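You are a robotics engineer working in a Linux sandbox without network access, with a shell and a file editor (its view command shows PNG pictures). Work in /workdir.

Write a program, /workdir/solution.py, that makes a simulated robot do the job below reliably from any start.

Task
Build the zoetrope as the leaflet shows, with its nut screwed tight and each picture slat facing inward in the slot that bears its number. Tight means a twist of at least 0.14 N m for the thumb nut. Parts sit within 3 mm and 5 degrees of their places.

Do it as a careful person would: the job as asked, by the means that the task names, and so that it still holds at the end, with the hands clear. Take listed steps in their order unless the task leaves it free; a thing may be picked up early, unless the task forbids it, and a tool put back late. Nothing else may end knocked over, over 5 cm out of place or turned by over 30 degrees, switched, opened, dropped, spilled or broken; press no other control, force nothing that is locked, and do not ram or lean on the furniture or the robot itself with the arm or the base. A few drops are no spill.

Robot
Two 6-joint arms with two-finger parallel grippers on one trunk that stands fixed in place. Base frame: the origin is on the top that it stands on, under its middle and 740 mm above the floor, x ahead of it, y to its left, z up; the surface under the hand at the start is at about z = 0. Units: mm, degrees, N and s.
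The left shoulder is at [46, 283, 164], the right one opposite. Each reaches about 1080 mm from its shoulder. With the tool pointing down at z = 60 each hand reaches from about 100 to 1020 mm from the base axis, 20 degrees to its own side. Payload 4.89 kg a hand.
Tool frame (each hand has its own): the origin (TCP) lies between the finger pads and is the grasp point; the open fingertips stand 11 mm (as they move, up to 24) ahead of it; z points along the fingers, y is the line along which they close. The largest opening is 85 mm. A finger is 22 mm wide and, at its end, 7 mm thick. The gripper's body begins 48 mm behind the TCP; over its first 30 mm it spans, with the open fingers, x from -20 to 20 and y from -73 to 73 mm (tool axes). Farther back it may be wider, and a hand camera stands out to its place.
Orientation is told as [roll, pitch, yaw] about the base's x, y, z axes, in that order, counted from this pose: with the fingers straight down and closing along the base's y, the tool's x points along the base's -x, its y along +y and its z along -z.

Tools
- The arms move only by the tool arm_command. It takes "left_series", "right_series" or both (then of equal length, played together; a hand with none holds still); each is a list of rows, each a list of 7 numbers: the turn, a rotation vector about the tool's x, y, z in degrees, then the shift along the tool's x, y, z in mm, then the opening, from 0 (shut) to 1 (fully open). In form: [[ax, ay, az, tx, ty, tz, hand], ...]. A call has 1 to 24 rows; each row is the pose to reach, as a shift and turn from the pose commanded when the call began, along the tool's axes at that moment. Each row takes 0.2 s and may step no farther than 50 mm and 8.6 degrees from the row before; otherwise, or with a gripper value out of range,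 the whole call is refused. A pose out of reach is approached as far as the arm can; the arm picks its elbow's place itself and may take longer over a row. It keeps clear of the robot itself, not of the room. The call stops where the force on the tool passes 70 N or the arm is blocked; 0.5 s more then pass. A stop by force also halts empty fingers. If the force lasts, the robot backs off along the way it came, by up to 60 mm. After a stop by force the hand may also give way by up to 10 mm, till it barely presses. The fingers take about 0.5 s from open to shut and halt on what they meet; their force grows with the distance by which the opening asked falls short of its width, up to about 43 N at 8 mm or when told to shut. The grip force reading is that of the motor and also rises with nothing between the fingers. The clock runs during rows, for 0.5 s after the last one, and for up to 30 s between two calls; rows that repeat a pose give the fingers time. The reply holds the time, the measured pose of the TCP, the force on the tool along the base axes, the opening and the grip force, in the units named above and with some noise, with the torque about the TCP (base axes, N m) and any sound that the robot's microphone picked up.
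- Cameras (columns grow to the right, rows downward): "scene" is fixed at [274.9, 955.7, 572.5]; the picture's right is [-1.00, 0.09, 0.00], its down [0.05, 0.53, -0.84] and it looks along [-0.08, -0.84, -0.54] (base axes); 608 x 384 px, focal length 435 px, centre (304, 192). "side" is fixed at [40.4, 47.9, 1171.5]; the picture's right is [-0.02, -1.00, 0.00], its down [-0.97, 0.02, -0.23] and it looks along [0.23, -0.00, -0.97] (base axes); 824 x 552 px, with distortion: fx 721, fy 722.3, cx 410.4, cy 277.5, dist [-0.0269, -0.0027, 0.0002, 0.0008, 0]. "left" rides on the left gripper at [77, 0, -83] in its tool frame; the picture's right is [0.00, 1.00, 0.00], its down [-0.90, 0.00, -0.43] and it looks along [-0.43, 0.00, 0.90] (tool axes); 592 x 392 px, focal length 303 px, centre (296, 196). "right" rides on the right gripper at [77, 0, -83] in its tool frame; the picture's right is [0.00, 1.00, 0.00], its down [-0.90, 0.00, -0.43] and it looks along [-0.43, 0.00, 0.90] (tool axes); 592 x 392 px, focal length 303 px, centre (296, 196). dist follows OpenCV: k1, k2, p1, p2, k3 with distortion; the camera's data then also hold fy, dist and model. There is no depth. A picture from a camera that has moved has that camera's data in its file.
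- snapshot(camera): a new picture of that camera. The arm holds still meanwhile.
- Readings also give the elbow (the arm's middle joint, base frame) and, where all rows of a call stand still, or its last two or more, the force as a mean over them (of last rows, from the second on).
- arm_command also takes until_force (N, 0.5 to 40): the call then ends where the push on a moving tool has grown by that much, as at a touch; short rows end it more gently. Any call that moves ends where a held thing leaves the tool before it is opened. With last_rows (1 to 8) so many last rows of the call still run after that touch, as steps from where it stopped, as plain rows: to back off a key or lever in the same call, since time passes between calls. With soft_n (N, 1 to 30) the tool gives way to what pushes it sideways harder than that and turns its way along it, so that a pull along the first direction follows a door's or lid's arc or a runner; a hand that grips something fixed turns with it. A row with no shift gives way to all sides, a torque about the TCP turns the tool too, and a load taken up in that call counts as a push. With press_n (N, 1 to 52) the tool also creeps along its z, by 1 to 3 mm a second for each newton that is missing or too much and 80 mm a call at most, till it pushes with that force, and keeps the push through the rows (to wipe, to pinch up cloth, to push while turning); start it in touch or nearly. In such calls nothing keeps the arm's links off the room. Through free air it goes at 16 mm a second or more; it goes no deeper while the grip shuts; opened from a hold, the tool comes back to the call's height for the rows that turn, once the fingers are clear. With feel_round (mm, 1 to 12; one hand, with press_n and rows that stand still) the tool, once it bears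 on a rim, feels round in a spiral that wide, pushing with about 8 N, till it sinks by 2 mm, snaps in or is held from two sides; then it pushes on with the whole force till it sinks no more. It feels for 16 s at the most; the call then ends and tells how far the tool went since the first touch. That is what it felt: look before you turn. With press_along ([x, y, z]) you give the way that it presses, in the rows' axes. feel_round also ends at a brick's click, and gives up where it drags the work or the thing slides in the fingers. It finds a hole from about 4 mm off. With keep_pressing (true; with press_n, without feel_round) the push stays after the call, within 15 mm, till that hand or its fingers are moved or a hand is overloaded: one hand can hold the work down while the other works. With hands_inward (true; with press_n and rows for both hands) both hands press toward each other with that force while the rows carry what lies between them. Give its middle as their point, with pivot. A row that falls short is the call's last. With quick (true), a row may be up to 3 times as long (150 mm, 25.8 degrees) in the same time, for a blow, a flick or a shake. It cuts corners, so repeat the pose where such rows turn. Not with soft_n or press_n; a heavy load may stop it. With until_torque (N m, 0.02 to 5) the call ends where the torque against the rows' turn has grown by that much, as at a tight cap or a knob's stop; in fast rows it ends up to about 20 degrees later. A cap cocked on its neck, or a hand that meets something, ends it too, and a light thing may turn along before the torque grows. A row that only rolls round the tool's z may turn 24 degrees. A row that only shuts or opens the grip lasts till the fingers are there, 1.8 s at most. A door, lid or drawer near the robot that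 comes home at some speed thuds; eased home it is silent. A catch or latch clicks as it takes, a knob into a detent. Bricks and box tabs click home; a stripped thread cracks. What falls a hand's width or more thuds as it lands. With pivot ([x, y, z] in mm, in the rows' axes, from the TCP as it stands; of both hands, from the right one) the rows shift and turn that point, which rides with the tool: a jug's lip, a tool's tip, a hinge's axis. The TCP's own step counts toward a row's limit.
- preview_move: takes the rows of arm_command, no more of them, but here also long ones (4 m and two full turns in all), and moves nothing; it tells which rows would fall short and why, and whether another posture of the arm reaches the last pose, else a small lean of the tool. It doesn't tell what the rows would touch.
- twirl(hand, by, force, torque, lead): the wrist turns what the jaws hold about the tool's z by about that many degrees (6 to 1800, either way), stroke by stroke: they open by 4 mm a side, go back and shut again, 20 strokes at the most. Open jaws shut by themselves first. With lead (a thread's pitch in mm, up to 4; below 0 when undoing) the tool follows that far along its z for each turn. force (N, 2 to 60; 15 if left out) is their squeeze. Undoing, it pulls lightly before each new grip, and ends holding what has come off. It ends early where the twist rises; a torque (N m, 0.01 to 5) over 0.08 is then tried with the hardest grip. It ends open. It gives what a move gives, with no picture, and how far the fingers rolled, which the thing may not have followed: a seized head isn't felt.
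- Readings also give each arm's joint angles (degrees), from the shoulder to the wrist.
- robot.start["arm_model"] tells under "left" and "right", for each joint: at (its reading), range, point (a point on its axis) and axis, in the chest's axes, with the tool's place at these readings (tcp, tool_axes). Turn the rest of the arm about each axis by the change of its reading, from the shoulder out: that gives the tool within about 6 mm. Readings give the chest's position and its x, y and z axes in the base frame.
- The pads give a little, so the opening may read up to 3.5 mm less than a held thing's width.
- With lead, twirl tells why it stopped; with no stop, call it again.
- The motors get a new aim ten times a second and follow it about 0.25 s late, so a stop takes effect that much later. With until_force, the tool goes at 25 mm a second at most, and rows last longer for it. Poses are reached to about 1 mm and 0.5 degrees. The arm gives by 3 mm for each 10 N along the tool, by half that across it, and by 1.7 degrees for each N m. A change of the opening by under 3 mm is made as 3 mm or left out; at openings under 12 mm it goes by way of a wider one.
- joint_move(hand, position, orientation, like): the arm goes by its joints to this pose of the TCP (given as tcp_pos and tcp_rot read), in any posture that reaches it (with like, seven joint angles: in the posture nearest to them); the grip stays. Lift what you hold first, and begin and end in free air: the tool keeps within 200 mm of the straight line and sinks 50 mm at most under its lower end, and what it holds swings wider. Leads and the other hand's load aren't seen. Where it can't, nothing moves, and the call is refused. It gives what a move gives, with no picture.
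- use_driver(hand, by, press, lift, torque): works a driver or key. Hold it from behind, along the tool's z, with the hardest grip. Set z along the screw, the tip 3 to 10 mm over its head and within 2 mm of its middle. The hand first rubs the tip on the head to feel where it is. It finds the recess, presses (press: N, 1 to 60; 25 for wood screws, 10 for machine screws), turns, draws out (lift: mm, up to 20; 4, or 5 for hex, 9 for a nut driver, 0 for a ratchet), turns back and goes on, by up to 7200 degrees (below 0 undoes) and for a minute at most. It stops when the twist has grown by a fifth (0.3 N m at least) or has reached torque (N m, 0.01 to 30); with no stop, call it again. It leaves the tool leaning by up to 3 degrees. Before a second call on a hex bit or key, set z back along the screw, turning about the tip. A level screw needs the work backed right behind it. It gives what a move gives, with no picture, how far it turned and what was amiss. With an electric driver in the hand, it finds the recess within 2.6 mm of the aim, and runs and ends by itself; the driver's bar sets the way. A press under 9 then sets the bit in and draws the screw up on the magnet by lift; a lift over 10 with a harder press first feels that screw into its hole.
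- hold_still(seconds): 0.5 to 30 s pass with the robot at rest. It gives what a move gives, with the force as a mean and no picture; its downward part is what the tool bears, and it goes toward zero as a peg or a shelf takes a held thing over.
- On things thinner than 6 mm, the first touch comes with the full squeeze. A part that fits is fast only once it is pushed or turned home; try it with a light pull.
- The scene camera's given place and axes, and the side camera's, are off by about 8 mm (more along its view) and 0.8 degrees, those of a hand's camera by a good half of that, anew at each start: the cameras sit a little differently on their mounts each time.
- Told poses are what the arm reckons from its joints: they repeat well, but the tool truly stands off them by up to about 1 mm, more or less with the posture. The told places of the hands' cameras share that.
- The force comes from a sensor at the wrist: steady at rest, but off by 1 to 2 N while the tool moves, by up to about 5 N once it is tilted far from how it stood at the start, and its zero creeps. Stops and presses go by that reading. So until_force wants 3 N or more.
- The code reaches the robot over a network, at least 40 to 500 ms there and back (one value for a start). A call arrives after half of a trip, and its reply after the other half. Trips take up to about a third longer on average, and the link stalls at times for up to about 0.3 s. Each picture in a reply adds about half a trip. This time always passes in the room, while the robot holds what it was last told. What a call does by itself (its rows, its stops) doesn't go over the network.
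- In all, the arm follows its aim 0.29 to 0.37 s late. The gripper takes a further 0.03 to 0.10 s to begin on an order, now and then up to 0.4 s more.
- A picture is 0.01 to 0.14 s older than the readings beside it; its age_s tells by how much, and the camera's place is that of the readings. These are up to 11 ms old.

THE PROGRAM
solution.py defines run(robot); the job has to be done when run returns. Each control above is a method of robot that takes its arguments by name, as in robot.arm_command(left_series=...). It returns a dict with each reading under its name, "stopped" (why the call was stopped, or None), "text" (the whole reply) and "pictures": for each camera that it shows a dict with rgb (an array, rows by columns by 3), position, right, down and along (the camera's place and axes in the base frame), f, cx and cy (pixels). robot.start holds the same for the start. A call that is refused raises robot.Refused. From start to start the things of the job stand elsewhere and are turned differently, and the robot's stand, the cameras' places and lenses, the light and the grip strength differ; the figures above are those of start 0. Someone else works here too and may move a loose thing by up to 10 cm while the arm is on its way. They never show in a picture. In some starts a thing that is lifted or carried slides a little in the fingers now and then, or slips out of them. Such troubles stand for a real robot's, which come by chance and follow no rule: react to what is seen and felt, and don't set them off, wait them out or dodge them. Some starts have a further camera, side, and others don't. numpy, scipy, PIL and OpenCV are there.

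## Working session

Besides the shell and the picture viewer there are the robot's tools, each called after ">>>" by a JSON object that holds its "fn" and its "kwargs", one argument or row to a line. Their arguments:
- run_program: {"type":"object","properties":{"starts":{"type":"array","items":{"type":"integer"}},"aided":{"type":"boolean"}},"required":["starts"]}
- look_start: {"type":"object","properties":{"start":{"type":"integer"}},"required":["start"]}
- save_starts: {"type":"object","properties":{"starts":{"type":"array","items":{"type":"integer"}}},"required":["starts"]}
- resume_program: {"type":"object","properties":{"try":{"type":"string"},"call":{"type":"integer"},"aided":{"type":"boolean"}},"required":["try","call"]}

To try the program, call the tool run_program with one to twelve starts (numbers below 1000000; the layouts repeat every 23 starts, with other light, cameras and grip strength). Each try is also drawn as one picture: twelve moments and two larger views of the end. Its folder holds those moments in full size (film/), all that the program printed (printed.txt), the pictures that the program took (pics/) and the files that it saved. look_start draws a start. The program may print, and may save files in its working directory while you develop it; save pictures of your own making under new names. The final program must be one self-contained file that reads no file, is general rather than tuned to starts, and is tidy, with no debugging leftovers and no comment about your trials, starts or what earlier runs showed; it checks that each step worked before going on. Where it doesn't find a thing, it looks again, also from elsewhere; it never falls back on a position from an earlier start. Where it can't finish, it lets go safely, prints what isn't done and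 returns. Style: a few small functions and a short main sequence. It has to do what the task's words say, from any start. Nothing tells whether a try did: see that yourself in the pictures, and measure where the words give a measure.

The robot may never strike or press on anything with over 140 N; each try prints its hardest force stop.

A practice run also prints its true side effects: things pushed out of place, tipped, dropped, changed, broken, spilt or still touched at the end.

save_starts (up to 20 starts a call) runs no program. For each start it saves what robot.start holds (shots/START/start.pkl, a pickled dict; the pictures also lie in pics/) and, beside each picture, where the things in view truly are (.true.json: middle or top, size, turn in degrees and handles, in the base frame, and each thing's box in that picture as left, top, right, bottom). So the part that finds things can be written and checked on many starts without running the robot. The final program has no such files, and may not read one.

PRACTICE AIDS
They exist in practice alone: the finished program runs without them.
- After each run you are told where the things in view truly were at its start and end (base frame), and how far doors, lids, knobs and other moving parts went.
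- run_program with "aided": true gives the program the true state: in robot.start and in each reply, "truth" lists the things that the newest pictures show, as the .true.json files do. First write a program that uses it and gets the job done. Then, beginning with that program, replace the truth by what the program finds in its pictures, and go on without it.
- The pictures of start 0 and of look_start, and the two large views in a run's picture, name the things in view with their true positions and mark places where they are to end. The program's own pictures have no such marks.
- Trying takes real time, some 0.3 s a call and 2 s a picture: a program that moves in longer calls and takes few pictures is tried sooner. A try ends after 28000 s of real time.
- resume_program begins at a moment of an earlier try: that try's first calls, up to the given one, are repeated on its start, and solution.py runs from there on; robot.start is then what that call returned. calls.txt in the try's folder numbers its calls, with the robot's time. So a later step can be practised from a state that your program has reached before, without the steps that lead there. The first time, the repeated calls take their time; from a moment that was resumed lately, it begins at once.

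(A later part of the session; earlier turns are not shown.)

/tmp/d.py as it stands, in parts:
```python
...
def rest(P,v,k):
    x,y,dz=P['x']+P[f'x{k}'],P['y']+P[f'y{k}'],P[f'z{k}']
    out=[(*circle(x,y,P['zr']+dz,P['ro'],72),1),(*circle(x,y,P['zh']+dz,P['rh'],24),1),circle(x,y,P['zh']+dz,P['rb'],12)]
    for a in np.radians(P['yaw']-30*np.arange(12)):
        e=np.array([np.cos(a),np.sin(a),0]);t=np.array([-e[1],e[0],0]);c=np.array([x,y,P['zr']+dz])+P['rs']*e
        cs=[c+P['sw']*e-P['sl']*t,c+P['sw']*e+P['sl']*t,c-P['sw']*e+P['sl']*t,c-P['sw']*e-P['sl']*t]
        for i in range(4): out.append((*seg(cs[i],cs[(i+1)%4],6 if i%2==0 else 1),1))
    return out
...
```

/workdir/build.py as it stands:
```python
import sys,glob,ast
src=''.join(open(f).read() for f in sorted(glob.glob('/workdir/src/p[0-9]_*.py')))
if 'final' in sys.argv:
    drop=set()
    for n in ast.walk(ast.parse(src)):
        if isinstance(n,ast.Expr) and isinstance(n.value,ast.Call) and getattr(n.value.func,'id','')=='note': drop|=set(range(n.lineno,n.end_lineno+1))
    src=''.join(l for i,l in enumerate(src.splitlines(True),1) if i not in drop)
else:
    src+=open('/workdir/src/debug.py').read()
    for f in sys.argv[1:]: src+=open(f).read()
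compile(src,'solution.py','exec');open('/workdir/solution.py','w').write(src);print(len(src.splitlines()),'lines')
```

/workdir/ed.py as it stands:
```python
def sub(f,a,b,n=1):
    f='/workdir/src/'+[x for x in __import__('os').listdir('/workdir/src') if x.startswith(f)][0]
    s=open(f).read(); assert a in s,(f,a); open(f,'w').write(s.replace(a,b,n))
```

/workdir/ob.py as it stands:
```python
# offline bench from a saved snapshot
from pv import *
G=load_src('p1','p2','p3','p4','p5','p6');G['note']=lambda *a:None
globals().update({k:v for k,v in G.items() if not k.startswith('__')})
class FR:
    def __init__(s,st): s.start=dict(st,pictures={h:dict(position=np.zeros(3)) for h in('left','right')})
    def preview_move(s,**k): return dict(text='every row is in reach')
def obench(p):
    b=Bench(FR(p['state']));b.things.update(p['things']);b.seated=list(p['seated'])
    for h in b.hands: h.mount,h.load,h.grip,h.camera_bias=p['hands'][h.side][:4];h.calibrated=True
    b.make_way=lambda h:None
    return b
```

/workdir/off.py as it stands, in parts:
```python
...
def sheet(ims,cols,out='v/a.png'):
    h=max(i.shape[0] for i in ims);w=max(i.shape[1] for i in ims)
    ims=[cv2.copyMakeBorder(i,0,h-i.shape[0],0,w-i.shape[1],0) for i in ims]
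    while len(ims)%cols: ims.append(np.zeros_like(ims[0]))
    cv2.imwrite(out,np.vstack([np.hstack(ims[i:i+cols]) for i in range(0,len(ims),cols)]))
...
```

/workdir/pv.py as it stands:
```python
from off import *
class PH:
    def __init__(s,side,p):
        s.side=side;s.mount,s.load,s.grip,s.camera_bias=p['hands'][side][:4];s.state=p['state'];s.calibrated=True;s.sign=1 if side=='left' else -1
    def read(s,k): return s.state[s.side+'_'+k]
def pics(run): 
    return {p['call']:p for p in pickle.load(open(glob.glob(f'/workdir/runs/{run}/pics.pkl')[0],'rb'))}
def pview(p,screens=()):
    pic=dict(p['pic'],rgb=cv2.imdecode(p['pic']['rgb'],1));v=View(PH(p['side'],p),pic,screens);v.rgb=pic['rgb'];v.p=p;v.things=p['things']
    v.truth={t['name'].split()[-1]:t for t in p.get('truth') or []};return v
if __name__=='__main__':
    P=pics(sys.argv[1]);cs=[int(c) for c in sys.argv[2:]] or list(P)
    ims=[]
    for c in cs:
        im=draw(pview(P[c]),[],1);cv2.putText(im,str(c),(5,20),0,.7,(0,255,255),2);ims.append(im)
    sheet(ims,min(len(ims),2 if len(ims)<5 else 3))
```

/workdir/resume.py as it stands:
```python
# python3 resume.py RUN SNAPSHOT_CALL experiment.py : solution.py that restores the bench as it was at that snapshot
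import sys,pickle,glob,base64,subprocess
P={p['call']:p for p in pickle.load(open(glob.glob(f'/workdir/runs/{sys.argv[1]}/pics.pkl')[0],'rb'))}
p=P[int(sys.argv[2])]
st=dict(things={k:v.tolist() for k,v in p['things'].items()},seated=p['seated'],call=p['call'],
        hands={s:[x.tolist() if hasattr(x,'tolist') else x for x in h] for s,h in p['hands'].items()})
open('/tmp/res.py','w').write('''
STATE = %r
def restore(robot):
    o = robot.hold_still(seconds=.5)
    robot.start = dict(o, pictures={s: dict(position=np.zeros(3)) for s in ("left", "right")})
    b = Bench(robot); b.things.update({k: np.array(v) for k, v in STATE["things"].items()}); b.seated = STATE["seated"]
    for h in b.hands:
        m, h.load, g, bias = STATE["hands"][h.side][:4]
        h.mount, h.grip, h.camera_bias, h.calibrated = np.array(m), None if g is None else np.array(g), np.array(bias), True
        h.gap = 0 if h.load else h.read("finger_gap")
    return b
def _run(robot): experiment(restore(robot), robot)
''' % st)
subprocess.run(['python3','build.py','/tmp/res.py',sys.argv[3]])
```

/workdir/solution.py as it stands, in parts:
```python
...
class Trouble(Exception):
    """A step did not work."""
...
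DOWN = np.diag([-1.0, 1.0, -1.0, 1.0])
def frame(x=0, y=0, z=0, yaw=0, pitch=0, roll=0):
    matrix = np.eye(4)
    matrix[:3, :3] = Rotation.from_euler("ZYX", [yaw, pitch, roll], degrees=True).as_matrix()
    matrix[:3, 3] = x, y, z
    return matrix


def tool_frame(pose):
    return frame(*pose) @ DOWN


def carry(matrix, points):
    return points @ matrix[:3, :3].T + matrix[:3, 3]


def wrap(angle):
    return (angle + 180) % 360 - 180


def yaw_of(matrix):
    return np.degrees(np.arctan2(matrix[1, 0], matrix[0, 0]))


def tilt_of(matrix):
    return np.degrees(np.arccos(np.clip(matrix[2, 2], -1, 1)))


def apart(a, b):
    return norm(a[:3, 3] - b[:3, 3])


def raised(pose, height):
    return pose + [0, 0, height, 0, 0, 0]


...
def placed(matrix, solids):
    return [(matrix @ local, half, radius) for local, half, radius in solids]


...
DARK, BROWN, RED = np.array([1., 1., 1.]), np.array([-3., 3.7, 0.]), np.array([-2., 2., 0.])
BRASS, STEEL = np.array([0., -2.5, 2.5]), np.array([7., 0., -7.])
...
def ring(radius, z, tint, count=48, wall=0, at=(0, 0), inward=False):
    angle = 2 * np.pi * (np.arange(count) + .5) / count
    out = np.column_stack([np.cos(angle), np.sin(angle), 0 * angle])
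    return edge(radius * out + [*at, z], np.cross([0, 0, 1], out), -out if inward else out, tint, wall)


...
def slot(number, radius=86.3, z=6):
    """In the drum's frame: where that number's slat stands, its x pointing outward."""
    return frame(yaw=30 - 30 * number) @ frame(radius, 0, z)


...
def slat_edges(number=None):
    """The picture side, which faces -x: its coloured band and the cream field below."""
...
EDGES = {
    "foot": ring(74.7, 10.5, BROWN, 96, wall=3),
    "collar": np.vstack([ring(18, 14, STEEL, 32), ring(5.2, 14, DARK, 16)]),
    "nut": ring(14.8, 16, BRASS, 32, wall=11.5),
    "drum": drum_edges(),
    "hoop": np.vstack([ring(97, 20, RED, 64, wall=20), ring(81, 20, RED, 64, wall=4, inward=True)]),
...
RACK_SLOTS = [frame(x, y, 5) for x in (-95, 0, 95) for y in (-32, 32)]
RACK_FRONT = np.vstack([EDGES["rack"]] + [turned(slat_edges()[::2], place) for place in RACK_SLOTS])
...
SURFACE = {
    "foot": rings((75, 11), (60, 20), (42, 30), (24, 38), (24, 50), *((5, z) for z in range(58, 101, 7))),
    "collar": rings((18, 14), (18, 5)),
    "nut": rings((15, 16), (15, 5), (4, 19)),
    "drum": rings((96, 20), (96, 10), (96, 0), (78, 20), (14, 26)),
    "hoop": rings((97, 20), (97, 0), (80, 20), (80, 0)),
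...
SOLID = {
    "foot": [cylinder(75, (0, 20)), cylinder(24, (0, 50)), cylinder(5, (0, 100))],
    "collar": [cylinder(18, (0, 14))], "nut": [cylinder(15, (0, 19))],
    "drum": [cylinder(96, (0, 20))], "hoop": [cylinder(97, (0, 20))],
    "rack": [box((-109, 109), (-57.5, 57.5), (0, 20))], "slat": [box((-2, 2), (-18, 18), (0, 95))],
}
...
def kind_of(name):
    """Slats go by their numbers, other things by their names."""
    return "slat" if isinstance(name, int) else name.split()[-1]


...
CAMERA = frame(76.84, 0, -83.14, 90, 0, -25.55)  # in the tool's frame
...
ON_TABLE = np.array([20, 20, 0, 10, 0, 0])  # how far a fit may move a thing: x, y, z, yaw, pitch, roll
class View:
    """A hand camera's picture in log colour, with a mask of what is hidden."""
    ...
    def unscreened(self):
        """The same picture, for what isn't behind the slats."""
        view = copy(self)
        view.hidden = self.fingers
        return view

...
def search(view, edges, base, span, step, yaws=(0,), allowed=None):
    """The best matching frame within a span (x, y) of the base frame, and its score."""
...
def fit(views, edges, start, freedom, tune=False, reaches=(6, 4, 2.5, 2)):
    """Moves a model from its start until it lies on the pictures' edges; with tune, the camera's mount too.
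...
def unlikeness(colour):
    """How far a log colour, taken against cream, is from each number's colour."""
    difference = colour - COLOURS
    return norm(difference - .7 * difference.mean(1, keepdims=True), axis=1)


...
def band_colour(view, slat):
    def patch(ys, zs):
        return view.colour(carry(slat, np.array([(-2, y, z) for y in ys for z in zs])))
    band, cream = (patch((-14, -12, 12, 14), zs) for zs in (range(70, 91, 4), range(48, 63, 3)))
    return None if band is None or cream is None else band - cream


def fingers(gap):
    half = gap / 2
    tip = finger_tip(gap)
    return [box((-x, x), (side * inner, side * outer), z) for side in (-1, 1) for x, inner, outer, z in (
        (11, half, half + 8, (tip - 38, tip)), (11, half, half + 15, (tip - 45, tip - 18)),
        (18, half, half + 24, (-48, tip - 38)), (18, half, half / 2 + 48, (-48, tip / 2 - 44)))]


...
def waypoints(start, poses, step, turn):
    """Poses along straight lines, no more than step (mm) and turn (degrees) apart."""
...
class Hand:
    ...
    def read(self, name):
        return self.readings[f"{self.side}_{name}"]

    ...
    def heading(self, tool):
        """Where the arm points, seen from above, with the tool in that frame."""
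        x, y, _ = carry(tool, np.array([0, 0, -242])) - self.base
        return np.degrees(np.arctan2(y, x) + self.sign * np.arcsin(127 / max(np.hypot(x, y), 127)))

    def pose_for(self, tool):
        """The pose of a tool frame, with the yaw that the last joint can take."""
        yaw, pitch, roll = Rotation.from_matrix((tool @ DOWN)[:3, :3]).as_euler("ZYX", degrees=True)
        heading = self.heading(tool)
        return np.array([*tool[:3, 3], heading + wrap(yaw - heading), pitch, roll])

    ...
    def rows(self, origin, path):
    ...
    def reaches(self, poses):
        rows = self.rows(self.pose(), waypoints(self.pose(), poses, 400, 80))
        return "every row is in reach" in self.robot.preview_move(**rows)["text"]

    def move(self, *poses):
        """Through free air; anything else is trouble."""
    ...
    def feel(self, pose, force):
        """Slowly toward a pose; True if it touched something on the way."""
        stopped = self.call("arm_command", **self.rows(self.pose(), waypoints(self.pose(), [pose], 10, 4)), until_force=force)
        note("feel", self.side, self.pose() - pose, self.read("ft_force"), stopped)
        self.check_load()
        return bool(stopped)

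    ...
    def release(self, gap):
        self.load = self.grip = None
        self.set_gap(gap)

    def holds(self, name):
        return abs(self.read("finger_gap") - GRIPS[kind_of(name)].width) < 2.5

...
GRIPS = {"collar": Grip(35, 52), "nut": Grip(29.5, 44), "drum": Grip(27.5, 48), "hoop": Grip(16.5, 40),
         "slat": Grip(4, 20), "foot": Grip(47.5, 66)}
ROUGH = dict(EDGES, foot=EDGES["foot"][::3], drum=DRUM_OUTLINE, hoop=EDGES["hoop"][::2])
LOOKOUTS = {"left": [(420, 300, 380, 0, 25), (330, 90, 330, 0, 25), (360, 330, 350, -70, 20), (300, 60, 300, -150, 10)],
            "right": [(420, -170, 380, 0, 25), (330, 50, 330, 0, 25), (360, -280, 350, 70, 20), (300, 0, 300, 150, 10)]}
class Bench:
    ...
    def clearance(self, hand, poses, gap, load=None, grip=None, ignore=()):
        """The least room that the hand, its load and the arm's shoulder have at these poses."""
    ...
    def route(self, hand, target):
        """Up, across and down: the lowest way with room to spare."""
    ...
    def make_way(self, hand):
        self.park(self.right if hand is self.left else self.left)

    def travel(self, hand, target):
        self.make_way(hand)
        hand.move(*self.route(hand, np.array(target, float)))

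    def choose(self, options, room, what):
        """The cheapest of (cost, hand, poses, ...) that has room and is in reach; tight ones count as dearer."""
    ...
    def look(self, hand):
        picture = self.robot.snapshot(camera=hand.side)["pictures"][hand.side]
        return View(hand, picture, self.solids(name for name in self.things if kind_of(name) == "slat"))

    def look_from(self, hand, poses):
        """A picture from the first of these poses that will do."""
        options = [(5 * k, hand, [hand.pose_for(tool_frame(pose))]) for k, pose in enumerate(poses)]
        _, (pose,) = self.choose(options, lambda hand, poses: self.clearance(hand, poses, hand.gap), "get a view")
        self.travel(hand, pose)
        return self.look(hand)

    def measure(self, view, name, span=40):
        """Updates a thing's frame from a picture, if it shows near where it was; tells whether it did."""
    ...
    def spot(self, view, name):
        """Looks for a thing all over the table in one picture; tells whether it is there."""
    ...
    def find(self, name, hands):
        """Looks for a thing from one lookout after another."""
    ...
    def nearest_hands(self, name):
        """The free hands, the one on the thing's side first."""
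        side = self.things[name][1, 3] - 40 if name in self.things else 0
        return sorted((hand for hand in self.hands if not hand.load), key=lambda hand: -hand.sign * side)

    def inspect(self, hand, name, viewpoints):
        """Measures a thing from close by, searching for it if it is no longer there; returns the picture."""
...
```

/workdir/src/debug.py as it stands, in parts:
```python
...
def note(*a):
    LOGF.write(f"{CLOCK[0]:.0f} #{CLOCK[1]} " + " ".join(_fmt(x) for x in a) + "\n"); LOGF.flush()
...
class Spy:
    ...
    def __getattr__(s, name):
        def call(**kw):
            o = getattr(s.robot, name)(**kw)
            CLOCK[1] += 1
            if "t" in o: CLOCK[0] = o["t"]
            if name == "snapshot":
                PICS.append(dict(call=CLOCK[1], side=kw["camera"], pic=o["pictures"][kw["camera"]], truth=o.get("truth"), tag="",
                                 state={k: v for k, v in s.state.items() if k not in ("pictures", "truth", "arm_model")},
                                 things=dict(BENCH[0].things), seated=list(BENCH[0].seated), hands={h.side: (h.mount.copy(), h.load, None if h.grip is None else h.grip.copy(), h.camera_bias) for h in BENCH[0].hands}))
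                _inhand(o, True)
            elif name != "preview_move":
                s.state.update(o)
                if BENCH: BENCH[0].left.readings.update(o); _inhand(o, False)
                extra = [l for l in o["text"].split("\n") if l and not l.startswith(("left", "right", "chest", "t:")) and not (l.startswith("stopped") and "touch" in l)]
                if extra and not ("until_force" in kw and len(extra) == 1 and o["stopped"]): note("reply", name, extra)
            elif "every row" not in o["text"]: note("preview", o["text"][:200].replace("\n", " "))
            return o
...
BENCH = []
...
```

```bash
cd /workdir; export OMP_NUM_THREADS=1; cat > /tmp/a.py <<'E'
import sys; sys.path.insert(0,'/workdir')
from pv import *
ims=[]
for run in ('017_start3','017_start7','017_start4','017_start8'):
    P=pics(run)
    cs=[c for c,p in P.items() if isinstance(p['hands'][p['side']][1],int)]
    cs=cs[-4:] if run in('017_start3',) else cs[-2:]
    if run=='017_start7': cs+= [c for c in P if c>250]
    for c in cs:
        v=pview(P[c]);im=(255*(v.rgb[130:392,246:346,::-1]/255)**.55).astype(np.uint8);im=cv2.resize(im,None,fx=2,fy=2,interpolation=cv2.INTER_CUBIC)
        cv2.putText(im,f'{run[9:]}:{c}',(5,20),0,.6,(0,255,255),2);ims.append(im)
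sheet(ims,6)
E
python3 /tmp/a.py; python3 pv.py 017_start1 52 54 2>&1 | tail -1; python3 - <<'E'
import sys; sys.path.insert(0,'/workdir')
from pv import *
print(list(pics('017_start1'))[:24])
E
python3 /tmp/a.py
```

```text
KeyError: 52
[6, 10, 14, 17, 20, 23, 26, 29, 32, 36, 39, 42, 45, 48, 51, 54, 61, 65, 69, 72, 75, 78, 81, 84]
```

View /workdir/v/a.png

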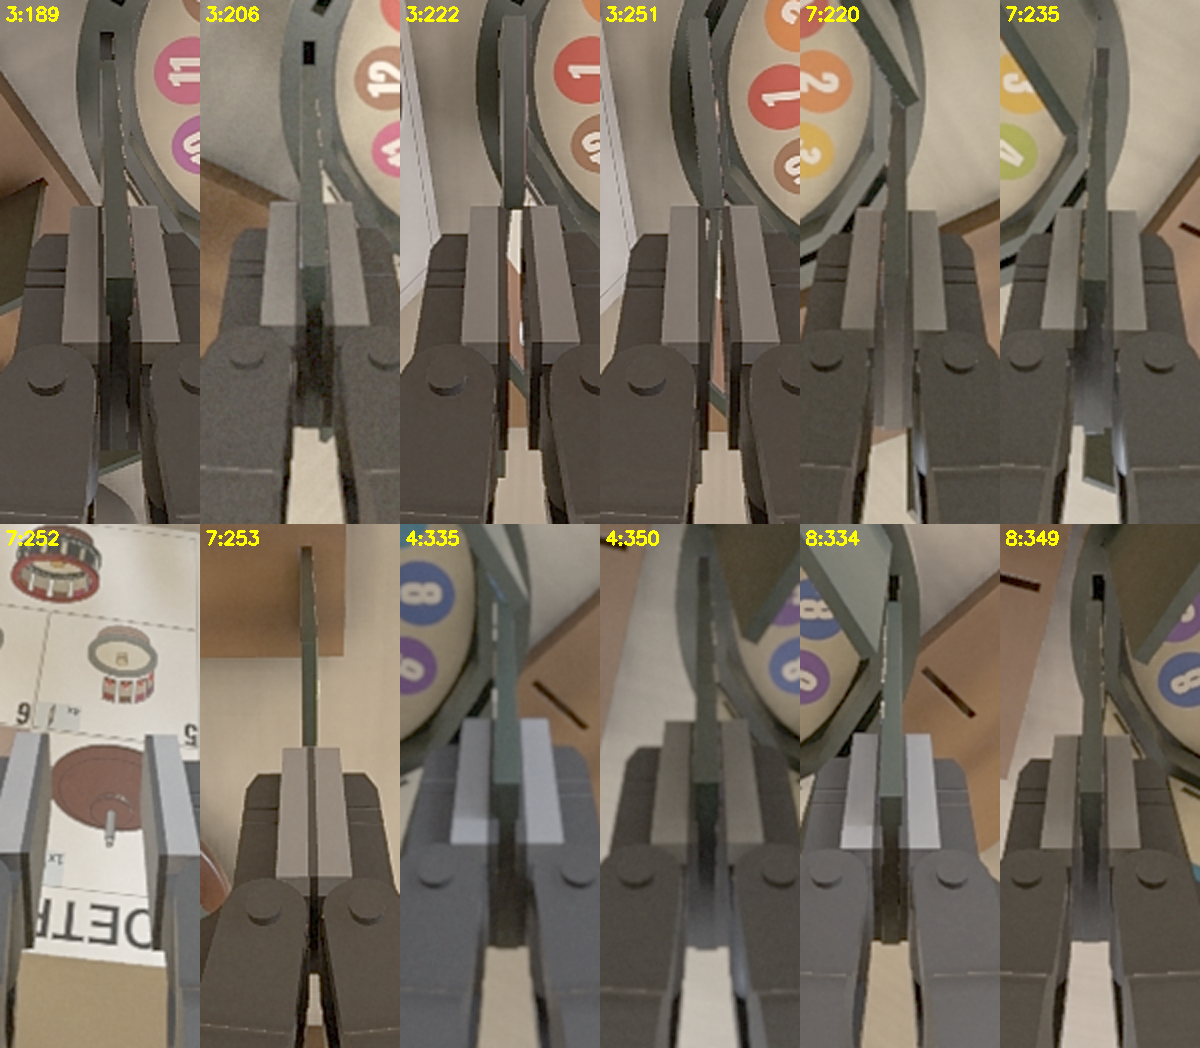

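```bash
cd /workdir; export OMP_NUM_THREADS=1; for s in 0 3 4 5 7 8 11 25; do grep 'calibrate right' runs/017_start$s/log.txt | sed 's/.*calibrate right//' | cut -c1-130; done; python3 pv.py 017_start1 51 54
```

```text
 foot <[294.8 29.9 0.00 0.00 0.00 0.00]> <[-4.45 -0.97 6.93 -0.03 -0.37 0.12]> 0.90 [0.07 0.10 0.03 0.08 0.08]
 drum <[294.4 30.4 64.0 -15.2 0.00 0.00]> <[-3.79 -1.18 8.01 -0.02 -0.50 0.21]> 0.99 [0.22 0.17 0.22 0.15 0.15]
 foot <[322.2 112.4 0.00 0.00 0.00 0.00]> <[-3.22 0.44 8.17 0.27 0.32 -0.42]> 0.94 [0.13 0.03 0.06 0.14 0.13]
 drum <[322.0 112.2 64.0 -0.26 0.00 0.00]> <[-3.59 -0.16 9.34 0.09 0.42 -0.40]> 0.99 [0.08 0.06 0.10 0.13 0.20]
 foot <[341.6 131.6 0.00 0.00 0.00 0.00]> <[-1.22 3.06 2.26 0.26 -0.08 0.01]> 0.85 [0.04 0.12 0.09 0.37 0.38]
 drum <[341.5 131.9 64.0 -14.8 0.00 0.00]> <[-0.87 1.73 4.01 0.27 -0.14 -0.08]> 0.93 [0.12 0.09 0.07 0.26 0.29]
 foot <[330.9 77.9 0.00 0.00 0.00 0.00]> <[-0.73 -2.12 -9.96 -0.36 0.42 0.14]> 0.89 [0.19 0.25 0.07 0.29 0.31]
 drum <[330.7 77.9 64.0 0.44 0.00 0.00]> <[-0.55 -2.64 -8.69 -0.49 0.41 0.17]> 0.99 [0.11 0.09 0.19 0.27 0.30]
 foot <[336.4 130.8 0.00 0.00 0.00 0.00]> <[-1.35 -3.52 -0.56 0.25 -0.38 -0.24]> 0.88 [0.10 0.26 0.09 0.04 0.06]
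 drum <[336.0 131.0 64.0 0.24 0.00 0.00]> <[-1.36 -4.36 0.50 0.20 -0.39 -0.26]> 0.99 [0.09 0.08 0.08 0.08 0.08]
 foot <[353.6 140.6 0.00 0.00 0.00 0.00]> <[1.28 -2.02 -8.82 -0.19 0.20 0.07]> 0.86 [0.09 0.13 0.12 0.08 0.11]
 drum <[353.6 141.0 64.0 -15.0 0.00 0.00]> <[0.96 -2.25 -7.53 -0.27 0.27 0.12]> 0.98 [0.04 0.01 0.04 0.14 0.13]
 foot <[361.1 127.2 0.00 0.00 0.00 0.00]> <[0.23 0.94 -0.63 -0.36 -0.14 -0.10]> 0.87 [0.03 0.06 0.02 0.03 0.08]
 drum <[360.9 127.3 64.0 15.1 0.00 0.00]> <[-0.04 0.24 0.42 -0.55 -0.03 -0.13]> 1.00 [0.05 0.06 0.03 0.12 0.14]
 foot <[358.2 108.7 0.00 0.00 0.00 0.00]> <[-0.62 0.87 -1.95 -0.24 0.15 0.49]> 0.88 [0.10 0.11 0.09 0.02 0.01]
 drum <[357.8 109.0 64.0 -14.8 0.00 0.00]> <[-0.87 0.41 -0.89 -0.27 0.22 0.52]> 0.99 [0.15 0.12 0.13 0.03 0.04]
```

View /workdir/v/a.png

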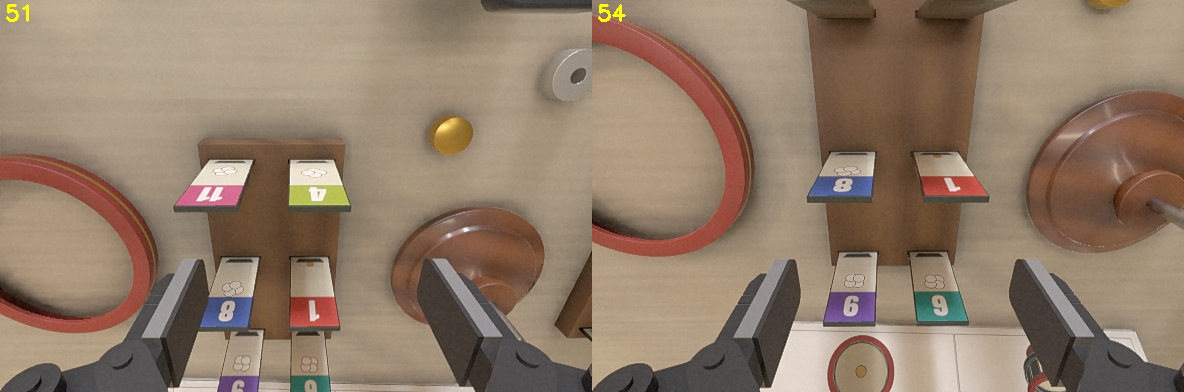

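```bash
cd /workdir; export OMP_NUM_THREADS=1; cp -r src /tmp/src_017; python3 - <<'E'
from ed import sub
sub('p2','ring(74.7, 10.5, BROWN, 96, wall=3)','ring(74.7, 9, BROWN, 96, wall=2)')
sub('p2','ring(18, 14, STEEL, 32)','ring(18.3, 14, STEEL, 32)')
sub('p2','ring(14.8, 16, BRASS, 32, wall=11.5)','ring(15, 16.5, BRASS, 32, wall=13)')
sub('p2','def slot(number, radius=86.3, z=6):','def slot(number, radius=86, z=6):')
sub('p2','slot(n, z=19.6)','slot(n, 86.3, 19.6)')
sub('p5','''        self.things = {}  # name: frame, of all that is not in a hand
        self.seated = []  # the slats in the drum

    def put(self, name, matrix):
        self.things[name] = matrix
        if name == "drum":
            self.things.update({number: matrix @ slot(number) for number in self.seated})

    def solids(self, names):
        return [solid for name in names for solid in placed(self.things[name], SOLID[kind_of(name)])]
''','''        self.things = {}  # name: frame; of a thing in a hand, where it was taken from
        self.built = []  # the parts that are put together

    def put(self, name, matrix):
        """Notes where a thing is; what is built moves as one."""
        if name in self.built:
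            shift = matrix @ inv(self.things[name])
            self.things.update({part: shift @ self.things[part] for part in self.built})
        self.things[name] = matrix

    def holder(self, name):
        return next((hand for hand in self.hands if hand.load == name), None)

    def standing(self, ignore=()):
        return [(kind_of(name), matrix) for name, matrix in self.things.items() if name not in ignore and not self.holder(name)]
''')
sub('p5','''    def clearance(self, hand, poses, gap, load=None, grip=None, ignore=()):
        """The least room that the hand, its load and the arm's shoulder have at these poses."""
        things = np.vstack([[9999, 0, 0]] + [carry(matrix, SURFACE[kind_of(name)]) for name, matrix in self.things.items()
                                             if name != load and name not in ignore])
''','''    def clearance(self, hand, poses, gap, ignore=()):
        """The least room that the hand, its load and the arm's shoulder have at these poses."""
        things = np.vstack([[9999, 0, 0]] + [carry(matrix, SURFACE[kind]) for kind, matrix in self.standing(ignore)])
''')
sub('p5','placed(tool_frame(pose) @ grip, SOLID[kind_of(load)]) if load and grip is not None else []','placed(tool_frame(pose) @ hand.grip, SOLID[kind_of(hand.load)]) if hand.load else []')
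sub('p5','''        """Up, across and down: the lowest way with room to spare."""
        start, best = hand.pose(), None
        gap = hand.read("finger_gap") if hand.load else max(hand.gap, hand.read("finger_gap"))
''','''        """Up, across and down: the lowest way with room to spare, or None."""
        start, best = hand.pose(), None
''')
sub('p5','20, 15), gap, hand.load, hand.grip)','20, 15), hand.width())')
sub('p5','if room > 15 or','if room > 22 or')
sub('p5','''        if best[0] < 3:
            raise Trouble(f"there is no clear way for the {hand.side} hand")
        return [end for end, pose in zip(best[1], (start, target)) if end[2] > pose[2] + 1] + [target]

    def park(self, hand):
        if norm(hand.pose()[:3] - hand.rest[:3]) > 10:
            hand.move(*self.route(hand, np.r_[hand.rest[:3], hand.pose()[3:] if hand.load else hand.rest[3:]]))
''','''        if best[0] > 3:
            return [end for end, pose in zip(best[1], (start, target)) if end[2] > pose[2] + 1] + [target]

    def go(self, hand, target):
        way = self.route(hand, target)
        if way is None:
            raise Trouble(f"there is no clear way for the {hand.side} hand")
        hand.move(*way)

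    def park(self, hand):
        if norm(hand.pose()[:3] - hand.rest[:3]) > 10:
            self.go(hand, np.r_[hand.rest[:4], hand.pose()[4:] if hand.load else (0, 0)])
''')
sub('p5','        hand.move(*self.route(hand, np.array(target, float)))','        self.go(hand, target)')
sub('p5','''            self.make_way(hand)
            if hand.reaches([raised(poses[0], 100), *poses]):''','''            self.make_way(hand)
            if self.route(hand, raised(poses[0], 100)) and hand.reaches([raised(poses[0], 100), *poses]):''')
sub('p5','''View(hand, picture, self.solids(name for name in self.things if kind_of(name) == "slat"))''','''View(hand, picture, [placed(matrix, SOLID[kind])[0] for kind, matrix in self.standing() if kind == "slat"])''')
sub('p5','self.clearance(hand, poses, hand.gap), "get a view")','self.clearance(hand, poses, hand.width()), "get a view")')
sub('p5','''        kind = kind_of(name)
        taken = [(matrix, SOLID[kind_of(other)][0]) for other, matrix in self.things.items()
                 if other != name and kind_of(other) in ("drum", "rack", "foot")]
''','''        kind, built = kind_of(name), name in self.built
        taken = [(matrix, SOLID[other][0]) for other, matrix in self.standing(self.built if built else [name])
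                 if other in ("drum", "rack", "foot")]
''')
sub('p5','''        score, found = search(view, ROUGH[kind], frame(290, view.eye()[1]), (250, 420), step,
                              range(-20, 21, 5) if kind == "rack" else (0,), allowed)''','''        middle = frame(290, view.eye()[1], self.things[name][2, 3] if built else 0)
        score, found = search(view, ROUGH[kind], middle, (250, 420), step, range(-20, 21, 5) if kind == "rack" else (0,), allowed)''')
sub('p5','        self.things.pop(name, None)\n','')
sub('p5','''    def nearest_hands(self, name):
        """The free hands, the one on the thing's side first."""
        side = self.things[name][1, 3] - 40 if name in self.things else 0
        return sorted((hand for hand in self.hands if not hand.load), key=lambda hand: -hand.sign * side)
''','''    def nearest_hands(self, name, loads=()):
        """The hands that are free or hold one of these loads, the one on the thing's side first."""
        side = self.things[name][1, 3] - 40
        return sorted((hand for hand in self.hands if hand.load in (None, *loads)), key=lambda hand: -hand.sign * side)
''')
sub('p5','sorted(self.nearest_hands(name), key=','sorted(self.nearest_hands(name, ["nut"]), key=')
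sub('p4','''    def solids(self, pose, gap):''','''    def width(self):
        """The widest that the fingers will stand on the next move."""
        return max(self.gap, self.read("finger_gap"))

    def solids(self, pose, gap):''')
sub('p4','''    def set_gap(self, gap):
        self.gap = gap
        self.call("arm_command", **self.rows(self.pose(), [self.pose()] * 3))
''','''    def stay(self, **manner):
        return self.call("arm_command", **self.rows(self.pose(), [self.pose()] * 3), **manner)

    def set_gap(self, gap):
        self.gap = gap
        self.stay()
''')
E
cat > src/p6_job.py <<'E'
# ---------------------------------------------------------------- getting to know the cameras and the parts

def above(height, yaw, aside=0):
    """Viewpoints over a thing: about that yaw first, then others."""
    return lambda thing: [np.r_[carry(frame(*thing[:2, 3], height, yaw + turn), np.array([0, aside, 0])), yaw + turn, 0, 0]
                          for turn in (0, 25, -25, 60, -60, 120, -120)]


def calibrate(bench, hand, name, height):
    """Finds how the hand's camera sits, by seeing one thing from all round and from two heights."""
    for _ in range(3):
        middle = hand.heading(bench.things[name] @ frame(z=height) @ DOWN)
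        views, places = [], []
        for turn, lift, aside in ((-110, 0, 0), (0, 0, 0), (110, 0, 0), (55, 130, -110), (-55, 130, 110)):
            views.append(bench.inspect(hand, name, above(height + lift, middle + turn, aside)))
            places.append(bench.things[name])
        start = places[1].copy()
        start[:3, 3] = np.mean([place[:3, 3] for place in places[:3]], 0)
        found, support = fit(views, EDGES[name], start, ON_TABLE * [1, 1, 1, name == "drum", 1, 1], True, (16, 12, 7, 4, 2.5, 2))
        each = [fit([view], EDGES[name], found, [5, 5, 0, 0, 0, 0])[0] for view in views]
        note("calibrate", hand.side, name, found, hand.mount, support, [apart(place, found) for place in each])
        if support > .6 and max(apart(place, found) for place in each) < 1.5:
            hand.calibrated = True
            return bench.put(name, found)
    raise Trouble(f"the {hand.side} camera's views of the {name} don't agree")


def read_rack(bench, hand):
    """The frame and band colour of each slat in the hand's rack."""
    name = f"{hand.side} rack"
    rack, yaw = bench.things[name], yaw_of(bench.things[name])
    views = [bench.look_from(hand, [np.r_[carry(rack, np.array([x, -hand.sign * y, 165])), yaw, 0, 0] for y in ys]).unscreened()
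             for x, ys in ((-95, (25, 50, 0)), (5, (0, 10)))]
    rack = search(views[0], RACK_FRONT, rack, (30, 10), 2, (-3, -1.5, 0, 1.5, 3))[1]
    rack, support = fit(views, RACK_FRONT, rack, ON_TABLE)
    slats = [rack @ place for place in RACK_SLOTS]
    colours = [band_colour(views[k > 1], slat) for k, slat in enumerate(slats)]
    note("rack", rack, support)
    if support < .3 or any(colour is None for colour in colours):
        raise Trouble(f"the slats in the {name} can't be read")
    bench.put(name, rack)
    return list(zip(slats, colours))


def survey(bench):
    bench.things.clear()
    for hand in bench.hands:
        hand.move(np.r_[hand.pose()[:2], 380, hand.pose()[3:]])
    for hand, names in ((bench.right, ("right rack", "hoop")), (bench.left, ("left rack", "drum", "foot", "collar", "nut"))):
        view = bench.look_from(hand, [np.r_[LOOKOUTS[hand.side][0], 0]])
        for name in names:
            if not bench.spot(view, name):
                bench.find(name, [hand] if "rack" in name else bench.hands)
        bench.things.update({n: bench.things[names[0]] @ place for n, place in enumerate(RACK_SLOTS, 4 - 3 * hand.sign)})
    slats = []
    for hand in bench.hands:
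        calibrate(bench, hand, "foot", 150)
        slats += read_rack(bench, hand)
    costs = np.array([unlikeness(colour) for _, colour in slats])
    for k, index in zip(*linear_sum_assignment(costs)):
        if costs[k, index] > .6:
            raise Trouble("a slat's colour fits no number")
        bench.put(int(index) + 1, slats[k][0])
    bench.built.append("foot")


# ---------------------------------------------------------------- picking up

def grasps(name):
    """(cost, the tool's frame in the thing's) for the ways to take hold of it."""
    def tool(z, pitch=0, back=0):
        return frame(z=z, pitch=pitch) @ frame(z=back) @ DOWN

    kind, turns = kind_of(name), range(0, 360, 15)
    if kind == "slat":
        return [(abs(pitch), frame(yaw=yaw) @ frame(z=72) @ tool(0, pitch, 15)) for yaw in (90, -90) for pitch in (0, 10, 20, -10, 30)]
    if kind == "drum":
        return [(abs(pitch - 30) / 2, frame(yaw=yaw) @ frame(pitch / 6) @ tool(z, pitch))
                for yaw in turns for pitch, z in ((15, 33), (25, 33), (35, 33), (45, 32))]
    if kind == "hoop":
        return [(0, frame(yaw=yaw) @ frame(88.5, yaw=side) @ tool(25.5)) for yaw in turns for side in (90, -90)]
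    return [(3 * abs(pitch), frame(yaw=yaw) @ frame(pitch / 3.5) @ tool(27 if pitch else 24.5, pitch))
            for yaw in turns for pitch in (0, 15, -15, 30, -30)]


def plan_grasp(bench, name, hands, target=None):
    """The hand and the grasp for a thing; with a target, one that also serves to put it there."""
    thing, opening = bench.things[name], GRIPS[kind_of(name)].opening
    options = []
    for rank, hand in enumerate(hands):
        for cost, grasp in grasps(name):
            poses = [hand.pose_for(place @ grasp) for place in (thing, target) if place is not None]
            options.append((cost + 40 * rank + hand.twist(poses[0]) / 15, hand, poses, grasp))

    def room(hand, poses, grasp):
        return bench.clearance(hand, [raised(pose, lift) for pose in poses for lift in (0, 15, 35, 60, 100)], opening, [name])

    hand, _, grasp = bench.choose(options, room, f"take the {kind_of(name)}")
    hand.gap = opening
    return hand, grasp


def viewpoints(hand, name, grasp):
    """From where to measure a thing that is about to be taken."""
    if kind_of(name) == "slat":
        return lambda slat: [hand.pose_for(slat @ frame(x, y, z) @ DOWN)
                             for x, z in ((-10, 145), (5, 160), (20, 190)) for y in (0, -35, 35, -70, 70)]
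    return lambda thing: [raised(hand.pose_for(thing @ grasp), lift) for lift in (90, 120, 160, 200)]


def reach_for(bench, hand, name, pose):
    """Brings the open fingers down on both sides of a thing."""
    bench.travel(hand, raised(pose, 50))
    hand.move(raised(pose, 38 if kind_of(name) == "slat" else 26))
    if hand.feel(pose, 8) and hand.pose()[2] > pose[2] + 3:
        raise Trouble(f"the fingers met something on their way to the {kind_of(name)}")


def take(bench, name, hands=None, target=None):
    """Picks a thing up, unless it is held already, and returns the hand that holds it."""
    if bench.holder(name):
        return bench.holder(name)
    kind = kind_of(name)
    for _ in range(3):
        planned = bench.things[name]
        hand, grasp = plan_grasp(bench, name, hands or bench.nearest_hands(name), target)
        bench.inspect(hand, name, viewpoints(hand, name, grasp))
        if apart(planned, bench.things[name]) < 8 and abs(wrap(yaw_of(planned) - yaw_of(bench.things[name]))) < 5:
            break
    else:
        raise Trouble(f"the {kind} doesn't stay in its place")
    reach_for(bench, hand, name, hand.pose_for(bench.things[name] @ grasp))
    hand.set_gap(0)
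    note("closed", name, hand.read("finger_gap"), hand.read("grasp_force"))
    if not hand.holds(name):
        hand.release(GRIPS[kind].opening)
        raise Trouble(f"the fingers missed the {kind}")
    # The fingers centre the thing along their line; across it, it lies as it was found.
    hand.load, hand.grip = name, inv(grasp)
    hand.grip[[0, 2], 3] = (inv(hand.tool()) @ bench.things[name])[[0, 2], 3]
    note("pic", bench.look(hand) and "closed")
    hand.move(raised(hand.pose(), 55))
    note("pic", bench.look(hand) and "lifted")
    return hand


def check_grip(hand, view):
    """Measures anew how the drum or the hoop lies in the fingers."""
    view = view.unscreened()
    freedom = [5, 5, 5, 5 * (hand.load == "drum"), 5, 5]
    found, support = fit([view], EDGES[hand.load], view.tool @ hand.grip, freedom, reaches=(14, 10, 6, 4, 2.5, 2))
    note("grip", hand.load, hand.grip, "seen", inv(view.tool) @ found, support)
    if support > .35:
        hand.grip = inv(view.tool) @ found


# ---------------------------------------------------------------- putting in place

SPINDLE_TIP, COLLAR_SEAT, DRUM_SEAT, NUT_START, NUT_SEAT, HOOP_SEAT, SLOT_DEPTH = 100, 50, 64, 98, 91, 149, 14
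ROUND_PROBES = [(0, 0)] + [(r * np.cos(a), r * np.sin(a)) for r, n in ((1.6, 6), (3.2, 10)) for a in np.arange(n) * 2 * np.pi / n]
SLOT_PROBES = [(0, 0), (1.5, 0), (-1.5, 0), (0, 0), (0, 2), (0, -2), (1.5, 2), (-1.5, 2), (1.5, -2), (-1.5, -2)]


def on_spindle(bench, height):
    return frame(*bench.things["foot"][:2, 3], height)


def bring(bench, hand, target, lift):
    """Carries a round part to a height over its place, turned as suits the arm; returns that turn."""
    turns = [frame(yaw=yaw) for yaw in range(0, 360, 15)]
    options = [(abs(pose[3] - hand.pose()[3]) / 10 + hand.twist(pose) / 20, hand, [pose], turn)
               for turn in turns for pose in [hand.pose_for(target @ turn @ inv(hand.grip))]]
    _, (pose,), turn = bench.choose(
        options, lambda hand, poses, _: bench.clearance(hand, [poses[0], raised(poses[0], lift)], GRIPS[hand.load].opening, bench.built),
        f"put the {hand.load} on")
    bench.travel(hand, raised(pose, lift))
    return turn


def confirm(bench, hand, name):
    """Measures the foot or the drum from where the hand is, and has it searched for if it is gone; returns the picture."""
    view = bench.look(hand)
    if not bench.measure(view, name, 9):
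        looker = bench.nearest_hands(name, ["nut"])[0]
        bench.inspect(looker, name, above(280, 0))
        raise Trouble(f"the {name} was not where it had been")
    return view


def lower(hand, target, rim, probes, force):
    """Lowers the load into its place; where it stands on the rim, that far up, tries beside it."""
    sunk = max(rim - 12, 7)  # a load that has slid in the fingers meets both rim and seat early
    for x, y in probes:
        pose = hand.pose_for(target @ frame(x, y) @ inv(hand.grip))
        hand.move(raised(pose, max(rim + 3, hand.pose()[2] - pose[2] - 5)))
        hand.feel(pose, force)
        short = hand.pose()[2] - pose[2]
        if 5 < rim - short < sunk:
            hand.feel(raised(hand.pose(), -short), 3 * force)
            short = hand.pose()[2] - pose[2]
        note("lower", hand.load, (x, y), "short", short)
        if rim - short > sunk:
            return
        rim = max(rim, short)
        hand.move(raised(hand.pose(), rim - short + 4))
    raise Trouble(f"the {kind_of(hand.load)} won't go into its place")


def let_go(bench, hand, place, lift=45):
    name = hand.load
    hand.release(GRIPS[kind_of(name)].opening)
    bench.put(name, place)
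    hand.move(raised(hand.pose(), lift))


def build_in(bench, hand, place, lift=45):
    name = hand.load
    try:
        let_go(bench, hand, place, lift)
    finally:
        bench.built.append(name)


def set_down(bench, hand):
    """Puts a slat back where it stood, and a round part on the table where there is room."""
    name = hand.load
    if kind_of(name) == "slat":
        place = bench.things[name]
        bench.travel(hand, raised(hand.pose_for(place @ inv(hand.grip)), 40))
        lower(hand, place, SLOT_DEPTH, SLOT_PROBES, 3)
    else:
        options = [(np.hypot(x - 300, y + 150 * (name == "nut")) / 10, hand, [hand.pose_for(place @ inv(hand.grip))], place)
                   for x in range(160, 430, 20) for y in range(-460, 620, 20)
                   for place in [frame(x, y, 0, yaw_of(hand.tool() @ hand.grip) - hand.pose()[3])]]
        _, (pose,), place = bench.choose(
            options, lambda hand, poses, _: bench.clearance(hand, [poses[0], raised(poses[0], 50)], GRIPS[name].opening) - 10,
            f"put the {name} down")
        bench.travel(hand, raised(pose, 25))
        hand.feel(pose, 5)
    let_go(bench, hand, place)


# ---------------------------------------------------------------- the leaflet's steps

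def thread_on(bench, hand, seat, turn):
    """Lowers the collar or the drum over the spindle until it rests on its seat, and lets go."""
    target = on_spindle(bench, seat) @ turn
    lower(hand, target, SPINDLE_TIP - seat, ROUND_PROBES, 5)
    if not hand.feel(raised(hand.pose(), -4), 5) and not hand.feel(raised(hand.pose(), -8), 5):
        raise Trouble(f"the {hand.load} finds no seat")
    return target


def mount_collar(bench):
    hand = take(bench, "collar", [bench.left, bench.right])
    turn = bring(bench, hand, on_spindle(bench, COLLAR_SEAT), 65)
    confirm(bench, hand, "foot")
    target = thread_on(bench, hand, COLLAR_SEAT, turn)
    confirm(bench, hand, "foot")
    if apart(target, on_spindle(bench, COLLAR_SEAT)) > 4:
        raise Trouble("the collar is beside the spindle")
    build_in(bench, hand, on_spindle(bench, COLLAR_SEAT), 70)


def hold_nut(bench):
    """Gets the nut into the right hand, square to the fingers."""
    for _ in range(3):
        hand = take(bench, "nut", [hand for hand in (bench.right, bench.left) if not hand.load])
        if hand is bench.right and abs(hand.grip[2, 2]) > .995:
            return hand
        set_down(bench, hand)
    raise Trouble("the nut can't be taken squarely")


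def mount_drum(bench):
    bench.inspect(bench.nearest_hands("drum", ["nut"])[0], "foot", above(150, 0))
    hand = take(bench, "drum", [bench.left])
    turn = bring(bench, hand, on_spindle(bench, DRUM_SEAT), 55)
    check_grip(hand, bench.look(hand))
    build_in(bench, hand, thread_on(bench, hand, DRUM_SEAT, turn), 70)


def start_nut(bench):
    """Sets the nut on the spindle's tip so that it has found the thread."""
    hand = hold_nut(bench)
    turn = bring(bench, hand, on_spindle(bench, NUT_START), 25)
    confirm(bench, hand, "drum")
    for x, y in ROUND_PROBES[:7]:
        pose = hand.pose_for(on_spindle(bench, NUT_START) @ turn @ frame(x, y) @ inv(hand.grip))
        hand.move(raised(pose, 14))
        if not hand.feel(raised(pose, -6), 4):
            raise Trouble("the nut misses the spindle")
        felt = hand.stay(press_n=8, feel_round=3)
        note("nut felt", (x, y), hand.pose() - pose)
        if "two sides" in str(felt):
            return hand
        hand.move(raised(hand.pose(), 10))
        confirm(bench, hand, "drum")
    raise Trouble("the nut doesn't find the thread")


def bears_twist(hand, pose):
    """Grips the nut anew and twists it on; tells whether it resists with more than the task asks."""
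    hand.set_gap(GRIPS["nut"].opening)
    hand.move(pose)
    hand.set_gap(0)
    gripped, idle = hand.holds("nut"), hand.read("wrist_torque")[2]
    hand.call("arm_command", **hand.rows(pose, waypoints(pose, [pose - [0, 0, 0, 20, 0, 0]], 1, 1)), until_torque=.17)
    twist = abs(hand.read("wrist_torque")[2] - idle)
    note("twist", twist, hand.pose() - pose, hand.read("finger_gap"))
    hand.set_gap(GRIPS["nut"].opening)
    return gripped and twist > .16


def mount_nut(bench):
    hand = start_nut(bench)
    start = hand.pose()
    hand.load = None
    bench.put("nut", on_spindle(bench, NUT_SEAT))
    bench.built.append("nut")
    for _ in range(8):
        stopped = hand.call("twirl", hand=hand.side, by=720, lead=1.25, force=20, torque=.2)
        note("twirl", hand.pose() - start, stopped)
        if stopped and bears_twist(hand, np.r_[hand.pose()[:3], start[3:]]):
            return hand.move(raised(hand.pose(), 50))
    raise Trouble("the nut doesn't get tight")


def tune_cameras(bench):
    for hand in bench.hands:
        calibrate(bench, hand, "drum", 180)


def set_slat(bench, number):
    hand = take(bench, number, target=bench.things["drum"] @ slot(number))
    bench.travel(hand, raised(hand.pose_for(bench.things["drum"] @ slot(number) @ inv(hand.grip)), SLOT_DEPTH + 25))
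    confirm(bench, hand, "drum")
    target = bench.things["drum"] @ slot(number)
    lower(hand, target, SLOT_DEPTH, SLOT_PROBES, 3)
    build_in(bench, hand, target)


def overhead_views(bench, hand):
    """Two pictures straight down the drum's axis; the fingers hide another part in each."""
    views = []
    for turn in (-45, 45):
        eye = on_spindle(bench, 345)
        yaw = hand.heading(eye @ DOWN) + turn
        tools = [eye @ frame(yaw=yaw + more, pitch=25) @ DOWN @ frame(*-CAMERA[:3, 3]) for more in (0, 20, -20, 180)]
        views.append(bench.look_from(hand, [hand.pose_for(tool) for tool in tools]))
    return views


def leaning_slats(bench):
    """Checks that each slat shows its picture in its own slot, and lists those that lean."""
    views = overhead_views(bench, bench.nearest_hands("drum")[0])
    bench.measure(views[0], "drum", 9)
    leaning = []
    for number in range(1, 13):
        found, support = max((fit([view.unscreened() for view in views], slat_edges(number), bench.things[number] @ frame(pitch=lean),
                                  [0, 2, 0, 0, 5, 0]) for lean in (-2.5, 0, 2.5)), key=lambda result: result[1])
        note("slat", number, inv(bench.things[number]) @ found, support)
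        if support < .2:
            raise Trouble(f"slat {number} doesn't show in its slot")
        if tilt_of(found) > 1.5:
            leaning.append(number)
    return leaning


def straighten_slats(bench):
    """The slots have play, so a slat may lean; a light pinch at its top stands it up."""
    for _ in range(3):
        leaning = leaning_slats(bench)
        for number in leaning:
            hand, grasp = plan_grasp(bench, number, bench.nearest_hands("drum"))
            reach_for(bench, hand, number, raised(hand.pose_for(bench.things[number] @ grasp), 22))
            hand.set_gap(6)
            hand.set_gap(GRIPS["slat"].opening)
            hand.move(raised(hand.pose(), 30))
        if not leaning:
            return


def sits(bench, hoop):
    return apart(hoop, on_spindle(bench, HOOP_SEAT)) < 2.5 and tilt_of(hoop) < 2


def mount_hoop(bench):
    if bench.things["hoop"][2, 3] > DRUM_SEAT:
        take(bench, "hoop")
    straighten_slats(bench)
    hand = take(bench, "hoop")
    turn = bring(bench, hand, on_spindle(bench, HOOP_SEAT), 35)
    check_grip(hand, confirm(bench, hand, "drum"))
    pose = hand.pose_for(on_spindle(bench, HOOP_SEAT) @ turn @ inv(hand.grip))
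    hand.move(raised(pose, 25))
    hand.feel(pose, 3)
    check_grip(hand, bench.look(hand))
    note("hoop", hand.tool() @ hand.grip, on_spindle(bench, HOOP_SEAT))
    if not sits(bench, hand.tool() @ hand.grip):
        raise Trouble("the hoop doesn't go over the slats")
    let_go(bench, hand, hand.tool() @ hand.grip)
    views = [view.unscreened() for view in overhead_views(bench, hand)]
    hoop, support = fit(views, EDGES["hoop"], bench.things["hoop"], [5, 5, 5, 0, 5, 5], reaches=(14, 10, 6, 4, 2.5, 2))
    note("hoop seen", hoop, support)
    bench.put("hoop", hoop)
    if support < .3 or not sits(bench, hoop):
        raise Trouble("the hoop doesn't sit on the slats")


E
cat > src/p7_main.py <<'E'
# ---------------------------------------------------------------- the job

STEPS = [("finding the parts", survey), ("the collar", mount_collar),
         ("taking the nut before the drum overhangs it", hold_nut), ("the drum", mount_drum), ("the nut", mount_nut),
         ("tuning the cameras", tune_cameras),
         *((f"slat {number}", partial(set_slat, number=number)) for number in (10, 11, 12, 1, 2, 3, 4, 5, 6, 7, 8, 9)),
         ("the hoop", mount_hoop)]


def back_off(bench):
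    for hand in bench.hands:
        if hand.pose()[2] < 220:
            hand.feel(raised(hand.pose(), 40), 20)


def attempt(bench, step, tries=5):
    """Runs a step, anew after each trouble; returns the last trouble if it never works."""
    reason = None
    for _ in range(tries):
        try:
            if reason:
                back_off(bench)
            step(bench)
            return None
        except (Trouble, bench.robot.Refused) as trouble:
            note("TROUBLE", trouble, print(trouble), [bench.look(hand) and 0 for hand in bench.hands])
            reason = trouble
    return reason


def clear_hands(bench):
    for hand in bench.hands:
        if hand.load:
            set_down(bench, hand)
    for hand in bench.hands:
        bench.park(hand)


def run(robot):
    bench = Bench(robot)
    for done, (what, step) in enumerate(STEPS):
        note("STEP", what)
        reason = attempt(bench, step)
        if reason:
            print(f"Stopped because {reason}. Not done:", ", ".join(what for what, _ in STEPS[done:]))
            break
    if attempt(bench, clear_hands):
        print("The hands could not be cleared.")
E
python3 - <<'E'
import re
s=open('/workdir/src/debug.py').read()
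s=s.replace('seated=list(BENCH[0].seated)','built=list(BENCH[0].built)');open('/workdir/src/debug.py','w').write(s)
s=open('/workdir/resume.py').read()
s=s.replace("seated=p['seated']","built=p['built']").replace('b.seated = STATE["seated"]','b.built = STATE["built"]');open('/workdir/resume.py','w').write(s)
s=open('/workdir/ob.py').read()
s=s.replace("b.seated=list(p['seated'])","b.built=list(p.get('built',[]))");open('/workdir/ob.py','w').write(s)
E
python3 build.py; python3 -m pyflakes solution.py 2>&1 | head
```

```text
1191 lines
python3.13: No module named pyflakes
```

```bash
cd /workdir; export OMP_NUM_THREADS=1; python3 - <<'E'
from ed import sub
sub('p6','''        if "two sides" in str(felt):
            return hand
''','''        if "two sides" in str(felt):
            hand.load = None
            bench.put("nut", hand.tool() @ hand.grip)
            return bench.built.append("nut")
''')
sub('p6','''def mount_nut(bench):
    hand = start_nut(bench)
    start = hand.pose()
    hand.load = None
    bench.put("nut", on_spindle(bench, NUT_SEAT))
    bench.built.append("nut")
    for _ in range(8):
''','''def tighten_nut(bench):
    hand = bench.right
    start = hand.pose_for(bench.things["nut"] @ inv(hand.grip))
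    if hand.pose()[2] > start[2] + 5:
        hand.set_gap(GRIPS["nut"].opening)
        reach_for(bench, hand, "nut", start)
    for _ in range(6):
''')
sub('p6','NUT_START, NUT_SEAT, HOOP_SEAT, SLOT_DEPTH = 100, 50, 64, 98, 91, 149, 14','NUT_START, HOOP_SEAT, SLOT_DEPTH = 100, 50, 64, 98, 149, 14')
sub('p7','''("the nut", mount_nut),
         ("tuning''','''
         ("starting the nut", start_nut), ("tightening the nut", tighten_nut), ("tuning''')
sub('p7','mount_drum), \n','mount_drum),\n')
E
python3 build.py
```

```text
1193 lines
```

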